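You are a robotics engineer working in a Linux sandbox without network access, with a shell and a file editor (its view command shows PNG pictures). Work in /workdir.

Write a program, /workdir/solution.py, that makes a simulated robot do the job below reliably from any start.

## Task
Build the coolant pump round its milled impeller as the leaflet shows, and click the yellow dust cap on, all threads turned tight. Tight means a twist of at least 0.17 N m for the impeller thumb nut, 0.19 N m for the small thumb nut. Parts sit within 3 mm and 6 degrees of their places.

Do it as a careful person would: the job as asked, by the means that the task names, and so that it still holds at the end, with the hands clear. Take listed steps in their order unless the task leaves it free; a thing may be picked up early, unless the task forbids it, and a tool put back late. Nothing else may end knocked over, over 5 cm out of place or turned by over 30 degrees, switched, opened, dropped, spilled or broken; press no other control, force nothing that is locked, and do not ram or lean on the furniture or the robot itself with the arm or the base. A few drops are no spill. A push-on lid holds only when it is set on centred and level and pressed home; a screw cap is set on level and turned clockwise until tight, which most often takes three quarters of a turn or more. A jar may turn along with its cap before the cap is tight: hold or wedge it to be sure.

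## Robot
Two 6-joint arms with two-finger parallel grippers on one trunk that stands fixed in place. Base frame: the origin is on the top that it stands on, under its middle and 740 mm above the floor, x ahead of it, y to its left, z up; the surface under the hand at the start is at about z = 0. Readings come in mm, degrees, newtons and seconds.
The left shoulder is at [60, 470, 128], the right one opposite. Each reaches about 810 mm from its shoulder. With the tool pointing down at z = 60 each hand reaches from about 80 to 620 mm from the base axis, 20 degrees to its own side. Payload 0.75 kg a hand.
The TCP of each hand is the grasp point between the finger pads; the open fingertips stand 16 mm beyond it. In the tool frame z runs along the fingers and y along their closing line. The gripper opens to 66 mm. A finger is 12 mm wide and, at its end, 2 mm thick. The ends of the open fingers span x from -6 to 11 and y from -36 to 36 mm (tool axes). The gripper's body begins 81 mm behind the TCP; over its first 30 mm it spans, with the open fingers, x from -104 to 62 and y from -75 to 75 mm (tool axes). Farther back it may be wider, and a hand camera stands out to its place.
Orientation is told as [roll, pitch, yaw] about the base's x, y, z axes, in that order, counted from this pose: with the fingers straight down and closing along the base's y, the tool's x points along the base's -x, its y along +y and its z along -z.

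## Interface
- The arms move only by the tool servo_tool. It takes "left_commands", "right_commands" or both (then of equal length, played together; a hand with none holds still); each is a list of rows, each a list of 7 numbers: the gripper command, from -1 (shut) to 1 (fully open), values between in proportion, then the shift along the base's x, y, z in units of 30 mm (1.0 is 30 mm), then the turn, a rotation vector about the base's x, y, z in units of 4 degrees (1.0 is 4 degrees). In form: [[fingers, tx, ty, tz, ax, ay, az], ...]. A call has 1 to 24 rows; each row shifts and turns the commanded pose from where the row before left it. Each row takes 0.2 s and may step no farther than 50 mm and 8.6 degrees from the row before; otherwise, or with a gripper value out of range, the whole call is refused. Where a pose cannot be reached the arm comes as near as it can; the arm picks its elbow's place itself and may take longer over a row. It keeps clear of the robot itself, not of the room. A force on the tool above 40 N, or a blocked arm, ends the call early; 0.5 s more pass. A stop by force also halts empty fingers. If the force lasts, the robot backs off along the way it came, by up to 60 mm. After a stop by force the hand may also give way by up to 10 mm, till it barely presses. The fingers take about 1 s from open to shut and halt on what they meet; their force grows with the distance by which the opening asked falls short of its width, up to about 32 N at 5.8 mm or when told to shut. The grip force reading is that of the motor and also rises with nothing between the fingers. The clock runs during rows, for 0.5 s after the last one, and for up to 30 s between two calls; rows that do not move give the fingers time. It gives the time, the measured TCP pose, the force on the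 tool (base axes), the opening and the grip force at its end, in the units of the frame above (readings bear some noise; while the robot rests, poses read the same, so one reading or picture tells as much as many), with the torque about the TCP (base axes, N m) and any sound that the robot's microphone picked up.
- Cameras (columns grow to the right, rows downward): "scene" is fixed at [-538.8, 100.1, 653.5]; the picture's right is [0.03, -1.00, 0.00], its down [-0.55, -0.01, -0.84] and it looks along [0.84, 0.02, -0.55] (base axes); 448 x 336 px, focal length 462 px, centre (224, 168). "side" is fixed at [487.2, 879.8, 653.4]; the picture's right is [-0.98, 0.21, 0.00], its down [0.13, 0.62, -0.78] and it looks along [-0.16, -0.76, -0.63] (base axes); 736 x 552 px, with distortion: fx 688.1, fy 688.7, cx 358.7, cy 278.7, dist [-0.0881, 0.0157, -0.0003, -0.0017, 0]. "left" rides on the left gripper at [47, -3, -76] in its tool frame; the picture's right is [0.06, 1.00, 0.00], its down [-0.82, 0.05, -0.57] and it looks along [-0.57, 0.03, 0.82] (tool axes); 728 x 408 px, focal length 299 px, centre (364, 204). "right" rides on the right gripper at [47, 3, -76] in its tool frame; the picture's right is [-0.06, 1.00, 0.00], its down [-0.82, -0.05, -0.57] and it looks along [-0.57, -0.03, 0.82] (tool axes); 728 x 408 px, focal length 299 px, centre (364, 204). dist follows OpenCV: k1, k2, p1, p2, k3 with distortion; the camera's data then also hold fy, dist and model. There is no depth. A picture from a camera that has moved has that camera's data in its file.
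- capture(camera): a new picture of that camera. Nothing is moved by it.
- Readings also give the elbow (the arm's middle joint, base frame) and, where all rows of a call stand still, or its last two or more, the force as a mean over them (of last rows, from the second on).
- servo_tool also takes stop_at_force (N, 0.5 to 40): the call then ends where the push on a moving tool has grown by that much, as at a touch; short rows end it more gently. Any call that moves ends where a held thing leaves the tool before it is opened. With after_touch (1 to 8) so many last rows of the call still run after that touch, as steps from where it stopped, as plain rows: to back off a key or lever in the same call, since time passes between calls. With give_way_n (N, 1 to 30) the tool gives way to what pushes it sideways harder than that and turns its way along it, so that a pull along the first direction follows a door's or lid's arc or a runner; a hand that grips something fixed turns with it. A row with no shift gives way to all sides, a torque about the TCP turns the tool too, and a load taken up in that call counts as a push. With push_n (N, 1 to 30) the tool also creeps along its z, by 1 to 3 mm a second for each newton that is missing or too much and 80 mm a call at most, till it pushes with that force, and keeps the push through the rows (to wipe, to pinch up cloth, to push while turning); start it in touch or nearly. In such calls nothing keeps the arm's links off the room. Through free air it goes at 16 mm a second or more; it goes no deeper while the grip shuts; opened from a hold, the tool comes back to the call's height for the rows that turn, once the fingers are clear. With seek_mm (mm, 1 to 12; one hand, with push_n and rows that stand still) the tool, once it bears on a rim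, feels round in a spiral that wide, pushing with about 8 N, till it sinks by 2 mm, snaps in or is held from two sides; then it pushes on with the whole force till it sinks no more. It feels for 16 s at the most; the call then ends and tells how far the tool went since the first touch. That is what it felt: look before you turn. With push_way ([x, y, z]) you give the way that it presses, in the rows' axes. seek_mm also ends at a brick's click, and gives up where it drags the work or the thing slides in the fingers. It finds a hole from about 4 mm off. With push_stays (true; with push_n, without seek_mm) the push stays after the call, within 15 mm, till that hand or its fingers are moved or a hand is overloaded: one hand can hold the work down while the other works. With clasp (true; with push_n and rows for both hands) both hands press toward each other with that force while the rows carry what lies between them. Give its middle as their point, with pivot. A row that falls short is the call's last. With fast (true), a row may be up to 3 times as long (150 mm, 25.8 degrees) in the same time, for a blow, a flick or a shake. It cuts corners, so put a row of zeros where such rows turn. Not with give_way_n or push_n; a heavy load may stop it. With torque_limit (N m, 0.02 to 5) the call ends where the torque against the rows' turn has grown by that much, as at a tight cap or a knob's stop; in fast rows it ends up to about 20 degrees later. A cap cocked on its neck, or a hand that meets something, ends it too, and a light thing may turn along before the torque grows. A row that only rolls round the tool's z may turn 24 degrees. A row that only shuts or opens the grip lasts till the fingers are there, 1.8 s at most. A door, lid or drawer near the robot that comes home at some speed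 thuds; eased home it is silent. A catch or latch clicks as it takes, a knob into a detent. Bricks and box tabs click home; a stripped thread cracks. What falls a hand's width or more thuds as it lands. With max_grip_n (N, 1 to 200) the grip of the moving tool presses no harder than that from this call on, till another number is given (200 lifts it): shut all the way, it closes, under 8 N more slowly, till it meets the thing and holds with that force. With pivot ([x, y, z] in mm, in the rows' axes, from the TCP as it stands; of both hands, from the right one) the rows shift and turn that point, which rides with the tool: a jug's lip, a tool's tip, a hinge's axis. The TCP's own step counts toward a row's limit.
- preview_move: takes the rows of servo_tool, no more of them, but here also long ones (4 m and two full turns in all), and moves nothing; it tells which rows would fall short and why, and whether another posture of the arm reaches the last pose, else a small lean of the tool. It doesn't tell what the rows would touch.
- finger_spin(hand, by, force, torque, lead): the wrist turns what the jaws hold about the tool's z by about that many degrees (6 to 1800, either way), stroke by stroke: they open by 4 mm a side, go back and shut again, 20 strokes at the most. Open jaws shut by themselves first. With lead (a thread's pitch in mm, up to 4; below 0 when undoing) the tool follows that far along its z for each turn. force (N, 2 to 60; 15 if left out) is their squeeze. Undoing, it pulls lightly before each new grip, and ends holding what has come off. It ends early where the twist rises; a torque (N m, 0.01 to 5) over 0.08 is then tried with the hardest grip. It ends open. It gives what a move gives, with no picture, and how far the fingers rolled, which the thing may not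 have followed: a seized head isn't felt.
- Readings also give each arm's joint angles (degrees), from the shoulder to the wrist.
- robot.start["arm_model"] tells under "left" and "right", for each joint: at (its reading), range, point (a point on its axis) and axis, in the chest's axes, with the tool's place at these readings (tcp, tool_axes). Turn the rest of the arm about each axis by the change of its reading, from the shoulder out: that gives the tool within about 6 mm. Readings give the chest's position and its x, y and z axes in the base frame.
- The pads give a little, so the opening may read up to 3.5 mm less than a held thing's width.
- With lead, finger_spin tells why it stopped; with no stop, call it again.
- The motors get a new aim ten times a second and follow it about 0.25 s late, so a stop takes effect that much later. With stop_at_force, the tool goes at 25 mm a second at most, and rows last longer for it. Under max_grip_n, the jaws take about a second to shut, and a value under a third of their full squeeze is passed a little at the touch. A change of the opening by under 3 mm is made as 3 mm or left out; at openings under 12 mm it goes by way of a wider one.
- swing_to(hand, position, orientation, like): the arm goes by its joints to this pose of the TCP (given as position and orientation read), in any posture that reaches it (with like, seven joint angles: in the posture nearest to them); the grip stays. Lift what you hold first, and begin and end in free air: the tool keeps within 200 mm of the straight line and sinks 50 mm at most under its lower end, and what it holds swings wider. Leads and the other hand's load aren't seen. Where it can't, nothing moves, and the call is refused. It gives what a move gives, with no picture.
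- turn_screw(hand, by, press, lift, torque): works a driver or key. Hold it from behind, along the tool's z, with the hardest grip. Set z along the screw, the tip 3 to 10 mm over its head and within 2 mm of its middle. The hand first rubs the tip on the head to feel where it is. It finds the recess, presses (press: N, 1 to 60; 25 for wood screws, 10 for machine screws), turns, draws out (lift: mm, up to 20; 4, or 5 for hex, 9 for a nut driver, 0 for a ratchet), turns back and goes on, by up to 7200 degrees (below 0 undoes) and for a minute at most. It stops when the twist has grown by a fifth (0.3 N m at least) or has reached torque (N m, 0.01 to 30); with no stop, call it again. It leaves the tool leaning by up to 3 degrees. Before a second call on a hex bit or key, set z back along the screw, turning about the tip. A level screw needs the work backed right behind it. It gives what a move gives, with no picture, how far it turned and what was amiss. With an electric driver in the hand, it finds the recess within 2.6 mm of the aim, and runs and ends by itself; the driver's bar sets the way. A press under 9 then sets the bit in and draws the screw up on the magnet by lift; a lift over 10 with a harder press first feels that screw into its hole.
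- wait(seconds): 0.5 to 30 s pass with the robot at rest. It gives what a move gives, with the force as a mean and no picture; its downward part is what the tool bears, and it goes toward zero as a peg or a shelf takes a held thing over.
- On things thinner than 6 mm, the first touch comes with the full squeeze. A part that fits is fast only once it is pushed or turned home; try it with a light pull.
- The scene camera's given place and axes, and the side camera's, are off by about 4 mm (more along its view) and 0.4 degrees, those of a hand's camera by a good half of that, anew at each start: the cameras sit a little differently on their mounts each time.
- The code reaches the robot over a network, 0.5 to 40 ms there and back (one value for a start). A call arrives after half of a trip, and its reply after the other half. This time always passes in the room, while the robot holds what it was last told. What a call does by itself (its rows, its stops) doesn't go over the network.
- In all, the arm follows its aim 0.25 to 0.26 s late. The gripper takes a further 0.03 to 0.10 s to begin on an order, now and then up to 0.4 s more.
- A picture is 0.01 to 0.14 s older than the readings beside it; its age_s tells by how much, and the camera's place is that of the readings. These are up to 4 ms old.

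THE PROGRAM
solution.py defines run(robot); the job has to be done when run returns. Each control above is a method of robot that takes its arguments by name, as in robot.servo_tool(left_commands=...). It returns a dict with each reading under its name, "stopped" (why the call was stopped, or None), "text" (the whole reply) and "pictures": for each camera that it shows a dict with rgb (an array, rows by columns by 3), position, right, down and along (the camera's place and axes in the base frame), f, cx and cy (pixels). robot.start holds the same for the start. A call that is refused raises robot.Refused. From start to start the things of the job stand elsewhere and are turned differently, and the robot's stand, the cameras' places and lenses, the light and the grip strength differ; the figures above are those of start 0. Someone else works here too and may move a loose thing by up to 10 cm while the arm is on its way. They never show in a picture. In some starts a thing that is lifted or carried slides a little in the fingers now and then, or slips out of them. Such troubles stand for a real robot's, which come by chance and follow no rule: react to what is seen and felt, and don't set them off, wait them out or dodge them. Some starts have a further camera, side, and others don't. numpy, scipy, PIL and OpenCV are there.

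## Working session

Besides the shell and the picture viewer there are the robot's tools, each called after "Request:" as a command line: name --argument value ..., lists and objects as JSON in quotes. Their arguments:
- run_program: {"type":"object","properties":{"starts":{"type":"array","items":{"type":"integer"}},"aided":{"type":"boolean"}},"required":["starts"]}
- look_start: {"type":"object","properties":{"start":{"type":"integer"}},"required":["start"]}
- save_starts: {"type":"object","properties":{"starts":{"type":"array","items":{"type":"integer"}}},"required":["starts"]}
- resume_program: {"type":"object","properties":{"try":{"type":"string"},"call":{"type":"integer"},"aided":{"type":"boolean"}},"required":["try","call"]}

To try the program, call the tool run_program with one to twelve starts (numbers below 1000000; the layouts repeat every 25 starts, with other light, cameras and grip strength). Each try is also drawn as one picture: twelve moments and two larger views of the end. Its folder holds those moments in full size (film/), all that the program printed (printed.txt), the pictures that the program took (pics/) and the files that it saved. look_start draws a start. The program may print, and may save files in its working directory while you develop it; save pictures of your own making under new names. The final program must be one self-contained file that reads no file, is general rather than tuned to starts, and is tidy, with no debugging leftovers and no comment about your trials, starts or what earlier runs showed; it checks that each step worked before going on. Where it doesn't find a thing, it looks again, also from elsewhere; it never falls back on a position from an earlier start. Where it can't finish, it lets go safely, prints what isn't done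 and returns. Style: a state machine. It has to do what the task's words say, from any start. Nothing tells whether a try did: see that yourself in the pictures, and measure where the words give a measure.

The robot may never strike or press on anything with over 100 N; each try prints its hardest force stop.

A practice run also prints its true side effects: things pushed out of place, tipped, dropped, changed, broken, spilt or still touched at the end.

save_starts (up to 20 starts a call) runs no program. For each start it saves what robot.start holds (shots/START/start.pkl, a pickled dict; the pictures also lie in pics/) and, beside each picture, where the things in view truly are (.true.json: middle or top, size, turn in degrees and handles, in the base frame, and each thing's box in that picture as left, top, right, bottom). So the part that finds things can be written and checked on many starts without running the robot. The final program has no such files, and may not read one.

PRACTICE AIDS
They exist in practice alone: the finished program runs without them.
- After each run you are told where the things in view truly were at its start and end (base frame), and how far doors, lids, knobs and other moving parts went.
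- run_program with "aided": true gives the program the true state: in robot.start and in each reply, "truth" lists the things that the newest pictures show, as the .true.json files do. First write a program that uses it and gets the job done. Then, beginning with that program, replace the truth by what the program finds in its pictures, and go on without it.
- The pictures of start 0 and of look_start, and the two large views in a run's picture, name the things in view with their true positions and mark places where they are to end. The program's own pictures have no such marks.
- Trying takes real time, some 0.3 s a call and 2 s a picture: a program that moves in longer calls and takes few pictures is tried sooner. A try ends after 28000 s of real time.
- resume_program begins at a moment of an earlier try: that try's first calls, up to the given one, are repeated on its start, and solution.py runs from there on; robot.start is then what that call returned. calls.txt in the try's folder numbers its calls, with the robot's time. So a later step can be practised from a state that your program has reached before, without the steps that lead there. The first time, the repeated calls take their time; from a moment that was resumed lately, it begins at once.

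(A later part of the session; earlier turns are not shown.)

```bash
cd /workdir; cat src/f_sight.py src/g_room.py
```

```text
# --------------------------------------------------------------------- sight

LEAFLET, LEAFLET_LEAN = leaflet_shape(), pose(axes=rot([-30, 0, 0]))


class Thing:
    """A part at a pose, with how like it it looked and at how many pixels a mm."""

    def __init__(self, kind, T, likeness=1.0, scale=1.0):
        self.kind, self.T, self.likeness, self.scale = kind, T, likeness, scale

    @property
    def worth(self):
        return self.likeness * min(self.scale, 1.5) ** 0.5

    def overlaps(self, other):
        small, large = sorted((self.kind.radius, other.kind.radius))
        return norm(self.T[:2, 3] - other.T[:2, 3]) < 0.6 * large + 0.4 * small + 5 / min(self.scale, other.scale)


def hidden(points, eye, screens, margin=3):
    result = np.zeros(len(points), bool)
    for shape, T in screens:
        result |= shape.hides(carry(inverse(T), points), carry(inverse(T), eye), margin)
    return result


def find_leaflet(pictures):
    """Where the leaflet's board stands: there, its outline has paper inside and none outside."""
    x, y, turn = np.meshgrid(np.arange(250, 800, 12), np.arange(-450, 450, 12), np.arange(-170, -9, 4), indexing="ij")
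    places = np.c_[x.ravel(), y.ravel(), turn.ravel()].astype(np.float32)
    for fine in (False, True):
        score = sum(leaflet_score(picture, places, 8 if fine else 16) for picture in pictures)
        best = places[score.argmax()]
        places = best + np.array(list(itertools.product(range(-15, 16, 3), range(-15, 16, 3), range(-4, 5))), np.float32)
    return pose([*best[:2], 0], rot_z(best[2])), score.max()


def leaflet_score(picture, places, margin):
    paper = (picture.colours == WHITE) * np.clip(picture.tone[..., 0] / np.percentile(picture.tone[..., 0], 95), 0, 1) ** 2
    known = ((picture.colours != BLACK) & (picture.free > 0)).astype(np.float32)
    image = cv2.copyMakeBorder(np.dstack([paper * known, known]).astype(np.float32), 1, 1, 1, 1, cv2.BORDER_CONSTANT)
    points = LEAFLET.points[::1 if margin < 10 else 2]
    inward = np.cross(LEAFLET.tangents, [0, -1, 0])[::1 if margin < 10 else 2] * margin
    back, score = inverse(picture.camera).astype(np.float32), np.zeros(len(places), np.float32)
    c, s = np.cos(np.radians(places[:, 2])), np.sin(np.radians(places[:, 2]))

    def read(point):
        x, y, z = carry(LEAFLET_LEAN, point).astype(np.float32)
        seen = np.c_[places[:, 0] + c * x - s * y, places[:, 1] + s * x + c * y, 0 * c + z] @ back[:3, :3].T + back[:3, 3]
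        u, v = np.clip(picture.project(seen) + 1.5, 0, [picture.width + 1, picture.height + 1]).astype(int).T
        return image[v, u].T

    for point, step in zip(points, inward):
        (inside, inside_known), (outside, outside_known) = read(point + step), read(point - step)
        score += (inside - outside) * inside_known * outside_known + 0.3 * (inside - 0.5 * inside_known)
    return score / len(points)


def patches(picture):
    """Middles, sizes and colours of the patches that stand out from the table."""
    for colours in ([WHITE, BLACK, YELLOW, GREEN, BLUE], [WHITE, GREEN], [WHITE], [BLACK], [YELLOW], [BLUE]):
        mask = np.isin(picture.colours, colours).astype(np.uint8) & picture.free
        mask = cv2.morphologyEx(cv2.morphologyEx(mask, cv2.MORPH_CLOSE, np.ones((3, 3))), cv2.MORPH_OPEN, np.ones((3, 3)))
        count, labels, stats, middles = cv2.connectedComponentsWithStats(mask)
        for i in range(1, count):
            left, top, width, height, area = stats[i]
            if area >= 25:
                window = np.s_[top:top + height, left:left + width]
                yield middles[i], area, np.bincount(picture.colours[window][labels[window] == i], minlength=6) / area


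def silhouette(picture, kind, T):
    """The colours within a part's outline and just round it, and the share of the part that is in view."""
    eye = carry(inverse(T), picture.camera[:3, 3])
    shadow = -eye[:2] * kind.height / max(eye[2] - kind.height, 20)
    side = np.linspace(-1, 1, 28) * (1.35 * kind.radius + 0.6 * norm(shadow) + 3)
    ground = np.array([(x + shadow[0] / 2, y + shadow[1] / 2, -0.01) for x in side for y in side])
    inside = kind.shape.hides(ground, eye, margin=0)
    fringe = ~kind.shape.hides(ground, eye, margin=2) & kind.shape.hides(ground, eye, margin=4 + kind.radius / 6)
    pixels = picture.project(carry(inverse(picture.camera) @ T, ground))
    within = picture.colours_at(pixels[inside])
    return within, picture.colours_at(pixels[fringe]), len(within) / max(inside.sum(), 1)


def likeness(picture, kind, fit):
    """How much a fitted part looks the part, from 0 to 1."""
    within, around, shown = silhouette(picture, kind, picture.camera @ fit.T)
    if shown < 0.55 or len(around) < 4:
        return 0.0
    return fit.share * np.isin(within, kind.colours).mean() ** 0.5 * (1 - np.isin(around, kind.colours).mean()) * shown ** 0.3


def sight(picture, kind, place, reach, turns=None):
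    """The best fit of a kind of part that stands on the table within reach mm of a pose."""
    T = inverse(picture.camera) @ place
    scale = picture.scale_at(place[:3, 3])
    fit = picture.search(kind.shape, T, (20, 20, *picture.doubt, 10 if kind.period else 0.1), 2 + reach * scale,
                         turns or range(0, kind.period or 1, 6), tries=6 if kind.period == 360 else 3)
    return Thing(kind, level(picture.camera @ fit.T), likeness(picture, kind, fit), scale)


def sightings(picture, kinds, screens, expected=()):
    """The parts of these kinds that a picture shows, the likeliest first."""
    eye, tried = picture.camera[:3, 3], []
    found = [sight(picture, thing.kind, shifted(thing.T, -UP * thing.T[2, 3]), 12) for thing in expected]
    for middle, area, shares in patches(picture):
        for kind in kinds:
            place = picture.on_plane(middle, kind.height / 2)
            scale = picture.scale_at(place)
            size = area / scale ** 2 / kind.radius ** 2
            if GREEN in kind.colours:
                fits = shares[GREEN] > 0.01 and shares[WHITE] > 0.2 and 0.1 < size < 4
            else:
                fits = shares[kind.colours].sum() > 0.4 and 0.4 < size < 7.5 - min(kind.radius, 45) / 9
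            if (fits and scale * kind.radius > 3.5 and eye[2] > 0.55 * norm(place[:2] - eye[:2]) and norm(place[:2]) < 800
                    and not any(other is kind and norm(place - spot) < 0.3 * kind.radius for other, spot in tried)
                    and not hidden([place], eye, screens)[0]):
                tried.append((kind, place))
                found.append(sight(picture, kind, pose(place * [1, 1, 0]), kind.radius * (0.5 + 0.5 * (GREEN in kind.colours))))
    chosen = []
    for thing in sorted(found, key=lambda thing: -thing.likeness - thing.kind.radius / 300):
        bulky = [(other.kind.shape, other.T) for other in chosen if other.kind.radius > 2 * thing.kind.radius]
        if (thing.likeness > 0.33 and not any(thing.overlaps(other) for other in chosen)
                and not hidden([thing.T[:3, 3] + UP * thing.kind.height / 2], eye, bulky)[0]):
            chosen.append(thing)
    return chosen


def pins_in(picture, holder):
    """The pins that stand in a holder; from afar, both are taken to be there."""
    back, pins = inverse(picture.camera), []
    for x in POCKETS:
        T = holder.T @ pose([x, 0, POCKET_FLOOR])
        fit = picture.fit(PIN.shape, back @ T, (0.6, 0.6, 0.2, 2, 2, 0.1), (2.5, 1.5, 1.5), [(HOLDER.shape, back @ holder.T)])
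        note(f"  pin share {fit.share:.2f} n {fit.count:.0f} scale {holder.scale:.2f}", level=2)  #dbg
        if fit.count < 10 or holder.scale < 1:
            pins.append(Thing(PIN, T, 0.3, holder.scale))
        elif fit.share > 0.4:
            pins.append(Thing(PIN, picture.camera @ fit.T, fit.share, holder.scale))
    return pins


# ---------------------------------------------------------------------- room

def solid(cylinders=(), boxes=()):
    shape = Shape()
    shape.cylinders, shape.boxes = list(cylinders), list(boxes)
    return shape


class Room:
    """What stands where, and ways for the arms that keep clear of it."""

    CELL = 15
    CELLS = np.stack(np.meshgrid(np.arange(-330, 751, CELL), np.arange(-690, 751, CELL), [0.0], indexing="ij"), -1)[:, :, 0]

    def __init__(self, arms):
        self.things = []
        self.pedestal = Thing(Kind("pedestal", pedestal_shape(), [GREEN, WHITE], 100, PLATE, 360), None)
        self.bare = np.zeros(self.CELLS.shape[:2], bool)        # where the table's top has been seen
        self.searched = np.zeros_like(self.bare)                # what has been seen well since a search began
        self.fixtures = [(solid([(0, 0, 45, 0, 0, 40), (0, 0, 32, 0, 40, 95)]), pose()),
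                         (solid([(0, 0, 22, 0, 0, 600)]), pose([0, 0, 70], rot([0, -18.4, 0])))]
        self.fixtures += [(solid([(0, 0, 105, 0, 0, 20), (0, 0, 80, 0, 20, 150), (-135, 0, 50, 0, 0, 50)]),
                           pose(arm.linkage.shoulder * [1, 1, 0])) for arm in arms]

    def add_leaflet(self, T):
        """Enters the leaflet's board, its foot, and the wall behind it."""
        self.fixtures += [(solid(boxes=[(0, 0, 0, 218, 8, 0, 312)]), T @ LEAFLET_LEAN),
                          (solid(boxes=[(0, 100, 0, 215, 100, 0, 3), (0, 830, 0, 1200, 600, 0, 1200)]), T)]

    def screens(self):
        return self.fixtures + [(self.pedestal.kind.shape, self.pedestal.T)] * (self.pedestal.T is not None)

    def forget(self, thing):
        self.things = [other for other in self.things if other is not thing]

    def in_view(self, picture, points, least_scale):
        """Which points a picture shows, steeply and large enough."""
        eye, scale = picture.camera[:3, 3], picture.scale_at(points)
        seen = carry(inverse(picture.camera), points)
        shown = (seen[:, 2] > 60) & (scale > least_scale) & (eye[2] > 0.6 * norm(points[:, :2] - eye[:2], axis=1))
        shown[shown] = picture.shows(picture.project(seen[shown]), 8)
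        shown[shown] = ~hidden(points[shown], eye, self.screens(), 10)
        return shown

    def observe(self, picture):
        """Takes in the loose parts that a picture shows, and forgets those that it shows to be gone. Returns the former."""
        cells = self.CELLS.reshape(-1, 3)
        shown = self.in_view(picture, cells, 0.3)
        colours = picture.colours_at(picture.project(carry(inverse(picture.camera), cells[shown])))
        self.bare.reshape(-1)[np.flatnonzero(shown)[colours == TABLE]] = True
        self.searched.reshape(-1)[shown & (picture.scale_at(cells) > 0.7)] = True
        expected = [thing for thing in self.things if thing.kind is not PIN
                    and self.in_view(picture, thing.T[None, :3, 3], min(0.8 * thing.scale, 1.0))[0]]
        for thing in expected:
            within = silhouette(picture, thing.kind, thing.T)[0]
            if len(within) and (within == TABLE).mean() > 0.9:
                self.forget(thing)
        seen = sightings(picture, LOOSE, self.screens(), expected)
        for new in list(seen):
            rivals = [thing for thing in self.things if thing.kind is not PIN and thing.overlaps(new)]
            if new.scale > 1.2 and new.likeness > 0.5 or all(new.worth > 0.8 * thing.worth for thing in rivals):
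                self.things = [thing for thing in self.things if thing not in rivals] + [new]
                if new.kind is HOLDER and new.likeness > 0.45:
                    pins = pins_in(picture, new)
                    self.things = [thing for thing in self.things if thing.kind is not PIN] + pins
                    seen += pins
        note_sightings(picture, seen)  #dbg
        return [thing for thing in seen if thing in self.things]

    def gap(self, middles, radii, but=()):
        """For each set of balls, how near it comes to anything."""
        least = np.full(len(middles), 100.0)
        low, high = middles.min((0, 1)) - 200, middles.max((0, 1)) + 200
        near = [(thing.kind.shape, thing.T) for thing in self.things
                if thing not in but and (thing.T[:3, 3] > low).all() and (thing.T[:3, 3] < high).all()]
        for shape, T in self.screens() + near:
            least = np.minimum(least, (shape.gap(carry(inverse(T), middles)) - radii).min(1))
        return least

    def clearance(self, arm, angles, width, but=(), load=True):
        return self.gap(*arm.balls(angles, width, load), but=but)

    def route(self, arm, goal):
        """The shortest of a few ways to the angles goal that keeps clear and high, or else the clearest."""
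        def raised(angles, height, radius):
            T = arm.linkage.forward(angles)
            T[2, 3] = max(T[2, 3], height)
            wrist = T[:3, 3] - arm.linkage.hand * T[:3, 2] - arm.linkage.shoulder
            now = norm(wrist[:2])
            wanted = min(max(now, 190), radius, np.sqrt(max(588 ** 2 - wrist[2] ** 2, 1e4)))
            return arm.linkage.solve(shifted(T, np.r_[wrist[:2] * (wanted / now - 1), 0]))

        def gaps(path):
            middles, radii = arm.balls(path, arm.width if arm.load else max(arm.width, arm.opening))
            return np.minimum(self.gap(middles, radii), (middles[..., 2] - radii).min(1) - 40)

        ends, best = gaps([arm.angles, goal]), (np.inf, None, 0)
        for height, radius in itertools.product((0, 140, 200, 260, 330), (600, 400, 300, 200)):
            stations = [raised(arm.angles, height, 600), raised(arm.angles, height, radius),
                        raised(goal, height, radius), raised(goal, height, 600), goal]
            path = arm.sweep(stations if height or radius < 600 else [goal])
            if len(path) < best[0]:
                steps, free = np.arange(len(path)), gaps(path)
                wanted = np.minimum(45, np.minimum(ends[0] + 8 * steps, ends[1] + 8 * steps[::-1]))
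                best = min(best, (len(path) + 4 * max((wanted - free).max(), 0), path, free.min()), key=lambda way: way[0])
        note(f"  route gap {best[2]:.0f} ends", ends, level=0 if best[2] < min(*ends, 25) - 5 else 3)  #dbg
        return best[1]
```

```bash
cd /workdir; cat src/h_plan.py; cat dev/build.sh dev/x_dbg.py dev/lg dev/lib.py dev/x_cfg.py tmp/p1.py
```

```text
# ------------------------------------------------------------------ planning

class Step:
    """A part and its seat on the pedestal.

    entry is how far above the seat it first meets what guides it, and rest where it comes to lie by a push
    of that many newtons. A nut is turned down from there.
    """

    def __init__(self, kind, place, entry, turns=range(0, 360, 15), push=7, rest=0, pitch=0):
        self.kind, self.entry, self.push, self.rest, self.pitch = kind, entry, push, rest, pitch
        self.seats = [pose(place, rot_z(turn)) for turn in turns]


STEPS = [Step(SEAL, (0, 0, 40), SHAFT_TOP - 40, push=13),
         Step(SPACER, (0, 0, 49), SHAFT_TOP - 49),
         *(Step(PIN, polar(HOLE_CIRCLE, angle, 26), 14) for angle in HOLES),
         Step(IMPELLER, (0, 0, 58), SHAFT_TOP - 58, range(30, 390, 60)),
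         Step(IMPELLER_NUT, (0, 0, 89), SHAFT_TOP - 89, push=6, rest=7, pitch=1.25),
         Step(CASING, (0, 0, 40), STUD_TOP - 40, [0]),
         Step(COVER, (0, 0, 80), STUD_TOP - 80, [0, 120, 240]),
         *(Step(NUT, polar(STUD_CIRCLE, angle, 88), STUD_TOP - 88, push=6, rest=6, pitch=1) for angle in STUDS),
         Step(CAP, (0, 0, 108), 10, push=18)]

NEVER = 1e3     # the cost of what cannot be done


def tip_for(kind):
    """The point of the tool that is set on a part's axis or wall; nuts turn about the tool's own axis."""
    return TIP * [0, 1, 1] if kind in (NUT, IMPELLER_NUT) else TIP


def opening_for(kind):
    return min(kind.width + 21, Arm.OPEN)


def let_go_at(kind):
    """How wide the fingers open on the pedestal; inside the casing there is little room."""
    return kind.width + (5 if kind is CASING else 8)


def grasps(kind):
    """Tool poses in the part's frame, and how far each leans."""
    if kind is CASING:
        spots = [(polar(34, angle), angle + turn) for angle in range(0, 360, 60) for turn in (90, -90)]
    else:
        spots = [(np.zeros(3), turn) for turn in range(0, 360, 60 if kind is IMPELLER else 15)]
    leans, corner = ((0, -8, 8, -16), 0) if kind is CASING else ((0, -8, 8, -16, 16, -24, 24, -30), 1 / 13)
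    poses = [pose(spot + UP * (kind.grip_z + abs(lean) * corner), rot_z(turn) @ DOWN @ rot([0, lean, 0])) @ pose(-tip_for(kind))
             for lean in leans for spot, turn in spots]
    return np.array(poses), np.repeat(np.abs(leans), len(spots))


class Planner:
    """Chooses arms, grasps and places by their cost: for little room, a stretched elbow and a twisted wrist."""

    def __init__(self, arms, room):
        self.arms, self.room, self.banned = arms, room, []

    def costs(self, arm, poses, lifts, width, elbow, but=(), twist=0):
        """The cost of each tool pose, reached from the given offsets, with an elbow bent that far at least."""
        _, first, back = np.unique(np.round(poses.reshape(-1, 16) + 1e-4, 2), axis=0, return_index=True, return_inverse=True)
        ways = np.repeat(poses[first][:, None], lifts.shape[-2], 1)
        ways[..., :3, 3] += lifts[first] if lifts.ndim == 3 else lifts
        angles = arm.angles_for(ways)
        bend = angles[..., 2].min(1)
        possible = arm.allows(angles).all(1) & (bend > elbow)
        cost = np.full(len(ways), NEVER)
        if possible.any():
            room = self.room.clearance(arm, angles[possible].reshape(-1, 6), width, but, load=False)
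            room = room.reshape(-1, ways.shape[1]).min(1)
            at = angles[possible, 0]
            cost[possible] = (np.interp(room, (-3, -2.9, 0, 4, 15), (NEVER, 20, 8, 3, 0)) + np.maximum(60 - bend[possible], 0) ** 2 / 25
                              + np.abs(at[:, 5] - twist) / 50 + np.maximum(np.abs(at[:, 5]) - 140, 0) / 3 + np.abs(at[:, 3]) / 10)
        for other, T in self.banned:
            if other is arm:
                cost[norm((ways[:, 0] - T)[:, :3] * [40, 40, 40, 1], axis=(1, 2)) < 12] = NEVER
        return cost[back.ravel()]

    def seat_costs(self, arm, step, grips):
        """For each pose of the tool in the part's frame, the cost of setting the part on each of its seats."""
        poses = self.room.pedestal.T @ np.array(step.seats) @ grips[:, None]
        lifts = np.outer((0, 12, step.entry + 30), UP)
        return self.costs(arm, poses.reshape(-1, 4, 4), lifts, let_go_at(step.kind), 44, twist=-60 * (step.pitch > 0)).reshape(len(grips), -1)

    def plan(self, thing, step, present=None):
        """The arm and the grasp for a thing, and whether they bring it to its seat or only to a better place."""
        kind, best = thing.kind, (NEVER, None)
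        grips, leans = grasps(kind)
        but = [other for other in self.room.things if other is thing or kind is PIN and other.kind is HOLDER]
        for arm in self.arms:
            poses = thing.T @ grips
            lifts = -poses[:, None, :3, 2] * np.array([0, 15, kind.height - kind.grip_z + 40])[:, None]
            fetch = self.costs(arm, poses, lifts, opening_for(kind), 38, but) + (leans / 8) ** 2
            if arm is present:
                fetch += np.minimum(norm(poses[:, :3, :3] - arm.pose[:3, :3], axis=(1, 2)) * 8, 2.5) - 4
            direct = fetch + self.seat_costs(arm, step, grips).min(1) + NEVER * (leans > 0) * (step.pitch > 0)
            for cost, straight in ((direct, True), (fetch + 30 + NEVER * (kind is PIN), False)):
                if cost.min() < best[0] and cost.min() < NEVER / 2:
                    best = cost.min(), (arm, grips[cost.argmin()], straight)
        return best

    def resting_place(self, arm, step):
        """A free, level pose for an arm's load, from where an upright hand can take it to its seat."""
        room, kind = self.room, step.kind
        grips, leans = grasps(kind)
        builder = min(self.arms, key=lambda other: self.seat_costs(other, step, grips[leans == 0]).min())
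        free = cv2.distanceTransform(room.bare.astype(np.uint8), cv2.DIST_L2, 5) * room.CELL - kind.radius
        cells, free = room.CELLS[free > 10], free[free > 10]
        free = np.minimum(free + 15, room.gap(cells[:, None] + UP * 15, np.array([kind.radius])))
        cost = np.interp(free, (15, 30, 55), (NEVER, 8, 0)) + norm(cells[:, :2] - room.pedestal.T[:2, 3], axis=1) / 100
        for other in (arm, builder):
            cost += np.interp(norm(cells[:, :2] - other.linkage.shoulder[:2], axis=1), (150, 230, 500, 580, 640), (50, 0, 0, 12, 50))
        best = (NEVER, None)
        for i in np.argsort(cost)[:12]:
            places = np.array([pose(cells[i], rot_z(turn)) for turn in range(0, 360, 15)])
            total = cost[i] + self.costs(arm, places @ inverse(arm.held), np.outer((0, 20, 60), UP), kind.width + 16, 38)
            total += self.costs(builder, places[0] @ grips[leans == 0], np.outer((0, 20, 60), UP), opening_for(kind), 42).min()
            best = min(best, (total.min(), places[total.argmin()]), key=lambda choice: choice[0])
        return best[1]

    def in_the_clear(self, arm, poses, least=40):
        """The angles of those poses that an arm can take with room to spare."""
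        angles = arm.angles_for(np.array(poses))
        angles = angles[arm.allows(angles) & (angles[:, 2] > 38)]
        return angles[self.room.clearance(arm, angles, arm.OPEN) > least] if len(angles) else angles

    def hover(self, arm, thing, T):
        """Angles from which the camera sees all of a thing that is to be gripped at pose T."""
        kind = thing.kind
        wide, back = (45 if kind is PIN else kind.radius), kind.height - kind.grip_z + 45
        poses = [T @ pose([side * wide, 0, -back - far * wide]) for side, far in ((0.5, 0.8), (0, 0.8), (0.5, 0), (0, 0))]
        return [*self.in_the_clear(arm, poses, 15), arm.angles_for(poses[-1])][0]

    def round_shoulder(self, arm, radius, angle, height, twist=0):
        """An upright tool pose; the angle counts from straight ahead toward the other arm."""
        angle *= -np.sign(arm.linkage.shoulder[1])
        return pose(arm.linkage.shoulder * [1, 1, 0] + polar(radius, angle, height), rot_z(angle + twist) @ DOWN)

    def parking(self, arm):
        poses = [self.round_shoulder(arm, radius, angle, 250) for radius in (210, 170) for angle in (45, 65, 85, 105)]
        return [*self.in_the_clear(arm, poses), arm.angles_for(poses[-1])][0]

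    def pedestal_views(self, arm):
        """Angles from which an arm's camera sees the pedestal, from different sides."""
        middle = self.room.pedestal.T[:3, 3]
        way = bearing(middle - arm.linkage.shoulder)
        middle = middle - polar(max(norm((middle - arm.linkage.shoulder)[:2]) - 510, 0), way)
        return self.in_the_clear(arm, [pose(middle - polar(60, way + turn) + UP * height, rot_z(way + turn) @ DOWN)
                                       for turn, height in ((0, 185), (70, 185), (-70, 185), (-35, 230), (35, 230), (0, 260))], 25)

    def lookout(self, pictures, hints):
        """The arm and the angles from which most is seen of what has not been searched, above all near the hints."""
        cells = self.room.CELLS[::2, ::2][~self.room.searched[::2, ::2]]
        cells = cells[self.room.gap(cells[:, None] + UP, np.zeros(1)) > 5]
        interest = sum(weight * np.exp(-(norm(cells[:, :2] - place[:2], axis=1) / spread) ** 2) for place, spread, weight in hints)
        best = (0.5, None, None)
        for arm in self.arms:
            picture = copy.copy(pictures[arm.hand])
            poses = [self.round_shoulder(arm, radius, angle, 230, twist) for radius in (220, 340, 460)
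                     for angle in range(-25, 140, 20) for twist in range(-150, 151, 60)]
            for angles in self.in_the_clear(arm, poses):
                picture.camera = arm.pose_at(angles) @ arm.mount
                gain = interest[self.room.in_view(picture, cells, 0.75)].sum() / (1 + np.abs(angles - arm.angles).max() / 400)
                best = max(best, (gain, arm, angles), key=lambda choice: choice[0])
        return best[1:]


#!/bin/bash
# build.sh final | build.sh [FROM-checkpoint] [stop-state stop-step]
cd /workdir
if [ "$1" = final ]; then cat src/*.py | grep -v '#dbg' > solution.py
else cat src/*.py dev/x_dbg.py > solution.py; echo "FROM='$1'; STOP_AT=('$2',${3:-0})" >> solution.py; fi
python3 -c "import ast;ast.parse(open('solution.py').read())"


# ---- development harness
import pickle,time,sys
np.set_printoptions(suppress=True,precision=1,linewidth=220)
KINDS={'shaft seal':SEAL,'bronze spacer':SPACER,'milled impeller':IMPELLER,'dowel pin':PIN,'pump casing':CASING,'inlet cover':COVER,'impeller thumb nut':IMPELLER_NUT,'dust cap':CAP,'small thumb nut':NUT,'dowel holder':HOLDER}
class Spy:
    def __init__(s,robot): s.r=robot; s.start=robot.start; s.Refused=robot.Refused; s.truth=robot.start.get('truth'); s.n=0; s.last=robot.start; s.cams=[]
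    def __getattr__(s,name):
        f=getattr(s.r,name)
        def g(**k):
            try: r=f(**k)
            except s.Refused as e: s.n+=1; note('REFUSED',name,str(e)[:300]); raise
            s.n+=1; s.last=r
            if r.get('truth'): s.truth=r['truth']
            if sounds(r): note('SOUND',sounds(r))
            return r
        return g
def sounds(r): return [l[:120] for l in r.get('text','').split('\n') if 'sound' in l.lower() or 'heard' in l.lower()]
JOINTS=[]; SPY=None; LOG=None; CAMS=[]; _print=print
def note(*a,level=0):
    s=f'[{SPY.n}] '+' '.join(f'{x:.2f}' if isinstance(x,float) else str(x) for x in a)
    LOG.write(f'{level} {s}\n'); LOG.flush()
    if level<0: _print(s)
def print(*a): note(*a,level=-1)
def note_sightings(pic,seen):
    note('  sees',', '.join(f'{t.kind.name.split()[0]}-{t.kind.name.split()[-1]} {t.T[0,3]:.0f},{t.T[1,3]:.0f} {t.likeness:.2f}/{t.scale:.1f}' for t in seen),level=1)
def note_truth(job):
    tr=SPY.truth
    if not tr: return
    p=[t for t in tr if t['name']=='pump pedestal']
    if not p: return
    P=pose([*p[0]['centre'][:2],0],rot_z(p[0]['yaw'])); c=carry(P@job.seat,[0,0,8])
    ts=[t for t in tr if KINDS.get(t['name']) is job.step.kind]
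    if ts:
        t=min(ts,key=lambda t:norm(t['centre']-c)); note('   truth',t['name'],carry(inverse(P),t['centre']),t['foot_top_z'],'tilt',t['tilt'],'ped',p[0]['centre'][:2],p[0]['yaw'])
class _P(pickle.Pickler):
    def persistent_id(s,o):
        if isinstance(o,Spy): return ('robot',)
        if isinstance(o,Kind) and o.name!='pedestal': return ('kind',o.name)
        if isinstance(o,Step): return ('step',STEPS.index(o))
        if isinstance(o,type) and globals().get(o.__name__) is o and o.__module__==__name__: return ('class',o.__name__)
class _U(pickle.Unpickler):
    def persistent_load(s,p):
        if p[0]=='robot': return SPY
        if p[0]=='step': return STEPS[p[1]]
        if p[0]=='kind': return [k for k in globals().values() if isinstance(k,Kind) and k.name==p[1]][0]
        return globals()[p[1]]
def note_state(job,state):
    name=state.__name__
    note('==',name,job.step.kind.name if job.steps else '',f"t={SPY.last.get('time',0):.0f}",level=0)
    if name in ('next_step','recover','align','screw','press','find_pedestal','check','insert','pick','set_down'):
        for v in job.views.values(): v._edge_maps=v._colours=None; v.rgb=v.tone=None
        for a in job.arms: a.reply={k:v for k,v in a.reply.items() if k!='pictures'}
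        with open(f'ck_{SPY.n}.pkl','wb') as f: _P(f).dump((SPY.n,SPY.truth,job,name))
    if name==STOP_AT[0] and len(STEPS)-len(job.steps)>=STOP_AT[1]: raise SystemExit
_look=Arm.look
def _logged(arm):
    p=_look(arm); CAMS.append(dict(n=SPY.n,hand=arm.hand,camera=p.camera,mount=arm.mount,width=arm.width,ped=arm.calibration.pedestal(),held=arm.held if arm.load else None,load=arm.load and arm.load.kind.name,truth=SPY.truth,doubt=p.doubt)); return p
Arm.look=_logged
def run(robot):
    global SPY,LOG
    SPY=Spy(robot); LOG=open('log.txt','w'); t0=time.process_time()
    try:
        if FROM: SPY.n,SPY.truth,job,name=_U(open(FROM,'rb')).load(); job.__dict__={**dict(turned=0.,fast=False),**job.__dict__}; (experiment(job) if 'experiment' in globals() else job.run(getattr(job,name)))
        else: Job(SPY).run()
    except SystemExit: pass
    except Exception:
        import traceback; note(traceback.format_exc()[-900:],level=-1)
    finally: pickle.dump(CAMS,open('cams.pkl','wb')); pickle.dump(JOINTS,open('joints.pkl','wb')); _print('calls',SPY.n,'cpu',round(time.process_time()-t0))
#!/bin/bash
# lg run level [grep-from] 
awk -v L=${2:-0} '$1<=L || $1 !~ /^-?[0-9]$/ {sub(/^-?[0-9] /,""); print}' /workdir/runs/$1/log.txt | cut -c1-${W:-200}
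import sys,glob,pickle,json,time
sys.path.insert(0,'/workdir/tmp')
for _f in sorted(glob.glob('/workdir/src/*.py')): exec(compile(open(_f).read(),_f,'exec'))
np.set_printoptions(suppress=True,precision=2,linewidth=190)
from mont import mont
exec(open('/workdir/dev/lib_dbg.py').read())
def overlay(pic,items,s=2,box=None,gam=1.):
    im=cv2.resize(pic.rgb[:,:,::-1],None,fx=s,fy=s,interpolation=cv2.INTER_CUBIC)
    if gam!=1: im=cv2.convertScaleAbs((im/255.)**gam*255)
    for it in items:
        sh,T=it[:2]; scr=it[2] if len(it)>2 else ()
        _,P,uv,n,w=pic.visible_edges(sh,T,scr)
        if not len(uv): continue
        off,st,br=pic.find_edges(uv,n,1.5)
        for p,o,t in zip(uv,off,st):
            cv2.circle(im,tuple(int(x) for x in np.round(((p+.5)*s-.5)*16)),int(16*max(1,s/3)),(0,255,0) if abs(o)<.8 and t>3 else (0,0,255),-1,cv2.LINE_AA,4)
    if box: im=im[int(box[1]*s):int(box[3]*s),int(box[0]*s):int(box[2]*s)]
    return im
def read_pose(r,h): return pose(r[h+'_position'],Rotation.from_euler('xyz',r[h+'_orientation'],degrees=True).as_matrix()@DOWN)
def shape_fit(make,par,free,views,rounds=6,reach=(3,2,1.5,1.5,1.5,1.5),spread=(30,30,30,8,8,8),sig=2.,verbose=True):
    """views: list of [pic,T,extra]; joint GN over shape params and poses"""
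    par=dict(par); p0=dict(par)
    for it in range(rounds):
        A=np.eye(len(free))/sig**2; bb=np.array([(p0[k]-par[k])/sig**2 for k in free]); sc=[]
        for v in views:
            pic=v[0]; ex=v[2:] ; sh=make(par,*ex)
            f=pic.fit(sh,v[1],spread,reaches=(reach[min(it,len(reach)-1)],)); v[1]=T=f.T; sc.append(f.share)
            idx,P,uv,n,w=pic.visible_edges(sh,T); r=reach[min(it,len(reach)-1)]
            if len(idx)<8: continue
            off,st,br=pic.find_edges(uv,n,r); eye=inverse(T)[:3,3]
            Js=[]
            for k in free:
                P2=make({**par,k:par[k]+.01},*ex).edges(eye)[0][idx]; Js.append(((pic.project(carry(T,P2))-uv)*n).sum(1)/.01)
            Jp=[((pic.project(carry(nudge(T,np.eye(6)[i]*.01),P))-uv)*n).sum(1)/.01 for i in range(6)]+[-br]
            Js=np.array(Js).T; Jp=np.array(Jp).T
            W=w*st**2/(st**2+9)/(1+(off/(r/2.5))**2)**2/.25
            Hp=Jp.T@(Jp*W[:,None])+np.diag(1/np.r_[spread,.25]**2); C=Js.T@(Jp*W[:,None]); Hi=np.linalg.inv(Hp)
            A+=Js.T@(Js*W[:,None])-C@Hi@C.T; bb+=Js.T@(W*off)-C@Hi@(Jp.T@(W*off))
        d=np.linalg.solve(A,bb)
        for k,x in zip(free,d): par[k]+=x
    if verbose:
        sd=np.sqrt(np.diag(np.linalg.inv(A)))
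        print('share',np.round(sc,2)); print(', '.join(f'{k}={par[k]:.2f}±{s:.2f}' for k,s in zip(free,sd)))
    return par
KINDS={'shaft seal':SEAL,'bronze spacer':SPACER,'milled impeller':IMPELLER,'dowel pin':PIN,'pump casing':CASING,'inlet cover':COVER,'impeller thumb nut':IMPELLER_NUT,'dust cap':CAP,'small thumb nut':NUT,'dowel holder':HOLDER}
def judge(thing,truth,tol=30):
    c=[(norm(np.array(t['centre'][:2])-thing.T[:2,3]),t['name']) for t in truth if t['name'] in KINDS and t['name']!='dowel pin']
    d,n=min(c); return ('ok' if KINDS[n] is thing.kind else n) if d<tol else 'none',d
def cams(run): return {c['n']:c for c in pickle.load(open(f'/workdir/runs/{run}/cams.pkl','rb'))}
def load_pic(run,n,cam=None):
    fs=sorted([f for f in glob.glob(f'/workdir/runs/{run}/pics/*.png') if f.endswith(('left.png','right.png'))],key=lambda f:int(f.split('/')[-1].split('_')[0])); C=list(cams(run)); f=fs[len(fs)-len(C)+C.index(n)]; d=json.load(open(f[:-4]+'.json')); d['rgb']=cv2.imread(f)[:,:,::-1]; p=Picture(d); c=cams(run).get(n)
    if c and cam in (None,c['hand']):
        p.camera,p.doubt=c['camera'],c['doubt']; cov=np.zeros_like(p.free)
        for o in finger_outlines(c['width']): cv2.fillPoly(cov,[np.round(p.project(carry(inverse(c['mount']),o))).astype(np.int32)],1)
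        p.free=1-cv2.dilate(cov,np.ones((7,7),np.uint8))
    return p,c
FROM,FIRST=None,0
import sys; sys.path.insert(0,'/workdir/dev')
from lib import *
TR=pickle.load(open('/workdir/tmp/truth.pkl','rb'))
class R_:
    def __init__(s,n): s.start=pickle.load(open(f'/workdir/shots/{n}/start.pkl','rb'))
def world(n):
    r=R_(n); cal=Calibration(); arms=[Arm(r,h,cal) for h in MOUNTS]; room=Room(arms)
    t=[t for t in TR[n] if t['name']=='leaflet'][0]; room.add_leaflet(pose([*t['centre'][:2],0],rot_z(t['yaw']))@pose([0,-96,0]))
    pic=Picture(r.start['pictures']['scene']); tp=[t for t in TR[n] if t['name']=='pump pedestal']
    room.pedestal.T=pose([*tp[0]['centre'][:2],0],rot_z(tp[0]['yaw'])) if tp else sightings(pic,[room.pedestal.kind],room.fixtures)[0].T
    room.observe(pic); room.observe(Picture(r.start['pictures']['side'])); room.things=[]
    for t in TR[n]:
        if t['name'] in KINDS: room.things.append(Thing(KINDS[t['name']],pose([*t['centre'][:2],t['foot_top_z'][0]],rot_z(t['yaw']))))
    return r,arms,room,Planner(arms,room)
if __name__=='__main__':
  for n in range(25):
    r,arms,room,P=world(n); out=[]; t0=time.time()
    for st in STEPS:
        c=[t for t in room.things if t.kind is st.kind]
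        if not c: out.append('  ?    '); continue
        th=c[0]; cost,pl=P.plan(th,st); room.forget(th)
        if pl is None: out.append('NONE%s'%th.T[:2,3]); continue
        arm,G,direct=pl; s='%s%+3.0f:%2.0f'%(arm.hand[0],np.degrees(np.arcsin(G[2,0])),cost)
        if not direct:
            arm.load,arm.held=th,inverse(G); T=P.resting_place(arm,st); arm.load=None
            if T is None: s+='>NOREST'
            else:
                th.T=T; cost,pl=P.plan(th,st); s+='>%s%s%.0f'%(pl[0].hand[0],'' if pl[2] else '!!',cost)
        out.append(s); k=room.pedestal.kind; seat=st.seats[0]; k.shape=k.shape.joined(st.kind.shape,bearing(seat[:3,0]),seat[2,3],seat[:2,3],.5)
    print('%2d'%n,' '.join(out),'%.0fs'%(time.time()-t0))
```

```bash
cd /workdir; sed -n 1,270p src/i_job.py
```

```text
# ----------------------------------------------------------------------- job

class GiveUp(Exception):
    """The job cannot be finished."""


class Job:
    """The state machine. Each state is a method that returns the next one."""

    TIGHT = 0.27        # N m

    def __init__(self, robot):
        self.robot, self.calibration = robot, Calibration()
        self.arms = [Arm(robot, hand, self.calibration) for hand in MOUNTS]
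        self.room = Room(self.arms)
        self.planner, self.pedestal = Planner(self.arms, self.room), self.room.pedestal
        self.steps, self.tries, self.parked = list(STEPS), Counter(), []
        self.views = {}                     # each hand's picture with open fingers
        self.arm = self.thing = self.grasp = self.seat = self.last_place = None
        self.direct = False                 # whether the grasp serves for the seat
        self.turned, self.fast = 0.0, False  # how far a nut has been turned; whether it is tight, or the cap is home

    @property
    def step(self):
        return self.steps[0]

    def run(self, state=None):
        state = state or self.set_up
        try:
            while state:
                note_state(self, state)  #dbg
                try:
                    state = state()
                except (Trouble, self.robot.Refused) as trouble:
                    print(f"Trouble: {trouble}")
                    self.attempt("getting over trouble", 6)
                    state = self.recover
        except GiveUp as reason:
            print(f"Giving up: {reason}")
            self.stand_down()
        print("Not done: " + ", ".join(step.kind.name for step in self.steps) if self.steps else "The pump is built.")

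    def attempt(self, what, limit):
        self.tries[what] += 1
        if self.tries[what] > limit:
            raise GiveUp(f"{what} has failed {limit} times")

    # Moving and looking

    def travel(self, arm, goal):
        """Goes to a pose or to angles, after parking the other arm."""
        for other in self.arms:
            if other is not arm:
                self.park(other)
        self.parked = [other for other in self.parked if other is not arm]
        self.drive(arm, arm.angles_for(goal) if goal.ndim == 2 else goal)

    def drive(self, arm, angles):
        for _ in range(3):
            arm.anchor()
            if arm.follow(self.room.route(arm, angles)):
                return
            arm.rise(arm.pose[2, 3] + 30)
        raise Trouble(f"the {arm.hand} arm does not get through")

    def park(self, arm):
        if arm not in self.parked:
            arm.opening = arm.opening if arm.load else arm.OPEN
            self.drive(arm, self.planner.parking(arm))
            self.parked.append(arm)

    def fixed_views(self):
        """New pictures of the fixed cameras, with both arms out of the way."""
        for arm in self.arms:
            self.park(arm)
        return [Picture(self.robot.capture(camera=name)["pictures"][name])
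                for name in ("scene", "side") if name in self.robot.start["pictures"]]

    def look_round(self, hints):
        """A hand's picture of a piece of the table that has not been searched yet, if there is one."""
        arm, angles = self.planner.lookout(self.views, hints)
        if arm:
            self.travel(arm, angles)
            return arm.look()

    def see_pedestal(self, arm, picture, reach=0, least=0.33):
        """Improves the calibration by a picture of the pedestal. Tells whether it was seen where it is thought to be."""
        shape, T = self.pedestal.kind.shape, inverse(picture.camera) @ self.calibration.pedestal()
        screens = [(arm.load.kind.shape, inverse(arm.mount) @ arm.held)] if arm.load else []
        if reach:
            fit = picture.search(shape, T, (30, 30, 10, 5, 5, 8), reach, range(-6, 7, 3), screens)
        else:
            fit = picture.fit(shape, T, (5, 5, 5, 2, 2, 2), screens=screens)
        seen = fit.share > least and self.calibration.learn(arm, fit, 60)
        note(f"  pedestal {seen} share {fit.share:.2f} n {fit.count:.0f}", step_between(T, fit.T), level=0 if not seen else 1 if reach else 2)  #dbg
        self.pedestal.T = self.calibration.pedestal()
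        return seen

    def see_load(self, arm, picture, lifted=True):
        """Finds how the load sits in the fingers. Unless the picture speaks against it, it has hardly moved."""
        load, back = arm.load, inverse(arm.mount)

        def fit_from(held, spread, reaches):
            return picture.fit(load.kind.shape, back @ held, spread, reaches, axes=held[:3, :3])

        fit = fit_from(arm.held, (0.5, 0.4, 0.5, 0.6, 1, 0.6), (2, 1.5, 1.5))
        if lifted and fit.share < 0.9 * load.likeness:
            turns = [(0, 0), (-10, 0), (10, 0)] + [(0, -8), (0, 8)] * (load.kind.period > 0)
            starts = [pose(TIP + (x, 0, z), rot([0, tip, 0])) @ pose(-TIP) @ arm.held @ pose(axes=rot_z(turn))
                      for x in (0, -3, 3, -6, 6) for z in (0, 3, -3, 6, 9) for tip, turn in turns]
            other = max((fit_from(held, (2, 0.5, 2, 1, 5, 2), (5, 3, 1.5, 1.5)) for held in starts), key=lambda f: f.worth)
            note(f"  load first {fit.share:.2f} other {other.share:.2f}", step_between(fit.T, other.T), level=1)  #dbg
            fit = other if other.worth > max(fit.worth + 0.05, 0.3) else fit
        note(f"  load share {fit.share:.2f}", step_between(back @ arm.held, fit.T), "w", arm.width, level=1 if norm(step_between(back @ arm.held, fit.T)) < 3 else 0)  #dbg
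        arm.held, load.likeness = arm.mount @ fit.T, max(fit.share, 0.75)

    def see_seated(self, picture):
        """Where a picture shows the step's part at its seat or above it, if it does."""
        kind, back = self.step.kind, inverse(picture.camera)
        seat, screens = self.pedestal.T @ self.seat, [(self.pedestal.kind.shape, back @ self.pedestal.T)]
        spread = (1, 1, 1.5, 1.5, 1.5, 3 if kind.period else 0.1)
        fits = [picture.fit(kind.shape, back @ seat @ pose(UP * height), spread, (4, 2.5, 1.5, 1.5), screens)
                for height in np.arange(0, self.step.entry + 3, 3)]
        fit = max(fits, key=lambda f: f.worth + 0.08 * (f is fits[0]))
        note(f" CHECK {kind.name} share {fit.share:.2f} n {fit.count:.0f}", step_between(back @ seat, fit.T), "seat", fits[0].share, "others", max(f.share for f in fits[2:]))  #dbg
        return picture.camera @ fit.T if fit.share > 0.45 else None

    def sink(self, arm, T, point, least=1.0):
        """Creeps till a point of the tool is as at pose T, going down by least at any rate."""
        way = arm.miss(T, point)
        way[2] = min(way[2], -least)
        if not arm.creep(way):
            raise Trouble("the hand was stopped on its way down")

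    def over_seat(self, height):
        """The tool's pose with the load that high above its seat."""
        return self.calibration.pedestal() @ pose(UP * height) @ self.seat @ inverse(self.arm.held)

    def off_seat(self):
        """How far the load's foot lies from its seat."""
        return -self.arm.miss(self.over_seat(0), self.arm.held[:3, 3])

    def lower(self, way_left, slow_above, limit):
        """Creeps down, by short steps at either end, till the hand pushes with limit or something snaps.

        way_left tells how far the load has to go; it is steered sideways only above slow_above.
        """
        arm = self.arm
        for _ in range(40):
            way = way_left()
            if arm.push > limit or way[2] > 4 or arm.heard("snap"):
                break
            down = 3 if -way[2] > slow_above - 4 else np.clip(-way[2] - 3, 3, 6)
            whole = arm.creep(np.r_[way[:2] * (-way[2] > slow_above), -down])
            note("  lower", down, -way_left() @ rot_z(arm.angles[0]), arm.reply[arm.hand + "_ft_force"], level=1 if arm.push > limit else 2)  #dbg
            if not whole:
                break

    def take_hold(self):
        """Shuts the fingers on the chosen thing. Tells whether they hold something of its width."""
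        arm, thing, kind = self.arm, self.thing, self.step.kind
        arm.grip(0, kind.squeeze)
        if abs(arm.width - kind.width + 1) > 4:
            note("  wrong width", arm.width)  #dbg
            return False
        self.room.forget(thing)
        arm.load, arm.held, thing.likeness = thing, inverse(arm.pose) @ thing.T, 0.75
        arm.held[1, 3] -= carry(arm.held @ self.grasp, tip_for(kind))[1]
        self.see_load(arm, arm.look(), lifted=False)
        return True

    def let_go(self, opening):
        arm = self.arm
        arm.ease()
        arm.load = None
        arm.grip(opening)
        arm.rise(max(arm.pose[2, 3] + 40, 150 * (norm(arm.pose[:2, 3] - self.pedestal.T[:2, 3]) < 100)))

    # States

    def set_up(self):
        pictures = {name: Picture(data) for name, data in self.robot.start["pictures"].items()}
        for arm in self.arms:
            picture = pictures.pop(arm.hand, None)
            if picture is None or arm.width < arm.OPEN - 5:
                arm.grip(arm.OPEN)
                picture = arm.look()
            arm.find_mount(picture)
            self.views[arm.hand] = arm.mounted(picture)
        board, score = find_leaflet(list(pictures.values()))
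        note("leaflet", board[:2, 3], bearing(board[:3, 0]), score)  #dbg
        self.room.add_leaflet(board)
        return self.find_pedestal

    def find_pedestal(self):
        self.attempt("finding the pedestal", 5)
        self.pedestal.T, self.room.searched[:] = None, False
        pictures = self.fixed_views()
        while all(pictures):
            found = [thing for picture in pictures for thing in sightings(picture, [self.pedestal.kind], self.room.fixtures)]
            if found:
                self.pedestal.T = max(found, key=lambda thing: thing.likeness).T
                self.calibration.pedestal_anew(self.pedestal.T)
                for picture in pictures:
                    self.room.observe(picture)
                return self.calibrate
            self.room.observe(pictures[0])
            pictures = [self.look_round([(np.array([250, 0]), 250, 1)])]
        return self.find_pedestal

    def calibrate(self):
        """Each arm looks at the pedestal from three sides; once it knows its errors, one side will do."""
        for arm in [arm for arm in self.arms if not arm.calibrated] or [self.arm]:
            good, wanted = 0, 1 if arm.calibrated else 3
            for angles in self.planner.pedestal_views(arm):
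                self.travel(arm, angles)
                picture = arm.look()
                good += self.see_pedestal(arm, picture, 15 if good else 60, least=0.4)
                if good == wanted:
                    break
            else:
                return self.find_pedestal
            arm.calibrated = True
            self.room.observe(arm.mounted(picture))
            note("offsets", arm.hand, self.calibration.errors(arm)[0], self.calibration.state[36:])  #dbg
        return self.align if self.arm and self.arm.load else self.next_step

    def next_step(self):
        self.tries.clear()
        self.last_place, self.seat, self.turned, self.fast = None, None, 0.0, False
        return self.find if self.steps else self.finish

    def find(self):
        """Chooses the likeliest of the parts that the step may need."""
        things = [thing for thing in self.room.things if thing.kind is self.step.kind]
        if not things:
            return self.search
        near = self.arm.pose[:2, 3] if self.arm and self.last_place is not None else np.zeros(2)
        self.thing = max(things, key=lambda thing: thing.worth - norm(thing.T[:2, 3] - near) / 500)
        return self.approach

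    def search(self):
        """Looks over the table, first with the fixed cameras, till the step's part is seen."""
        self.attempt(f"finding the {self.step.kind.name}", 6)
        room, kind = self.room, self.step.kind
        room.searched[:] = False
        hints = [(self.pedestal.T[:3, 3], 330, 1)] + [(self.last_place, 120, 4)] * (self.last_place is not None)
        hints += [(thing.T[:3, 3], 40, 20) for thing in room.things if thing.kind.colours == kind.colours and thing.scale < 0.7]
        pictures = self.fixed_views()
        while all(pictures):
            for picture in pictures:
                room.observe(picture)
            if any(thing.kind is kind for thing in room.things):
                return self.find
            pictures = [self.look_round(hints)]
        return self.search

    def approach(self):
        """Hovers by the part till a picture confirms it and the best grasp lies straight ahead."""
        kind, hover = self.step.kind, None
        self.attempt(f"getting to the {kind.name}", 16)
        self.last_place = self.thing.T[:3, 3]
        for _ in range(4):
            cost, plan = self.planner.plan(self.thing, self.step, self.arm if hover is not None else None)
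            if plan is None:
                break
            arm, self.grasp, self.direct = plan
            note(f" plan {arm.hand} lean {np.degrees(np.arcsin(self.grasp[2, 0])):.0f} direct {self.direct} cost {cost:.0f}", arm.angles_for(self.thing.T @ self.grasp), self.thing.T[:3, 3], level=1 if hover is not None else 0)  #dbg
            T = self.thing.T @ self.grasp
            if hover is not None and arm is self.arm and norm(step_between(hover, T)) < 20:
```

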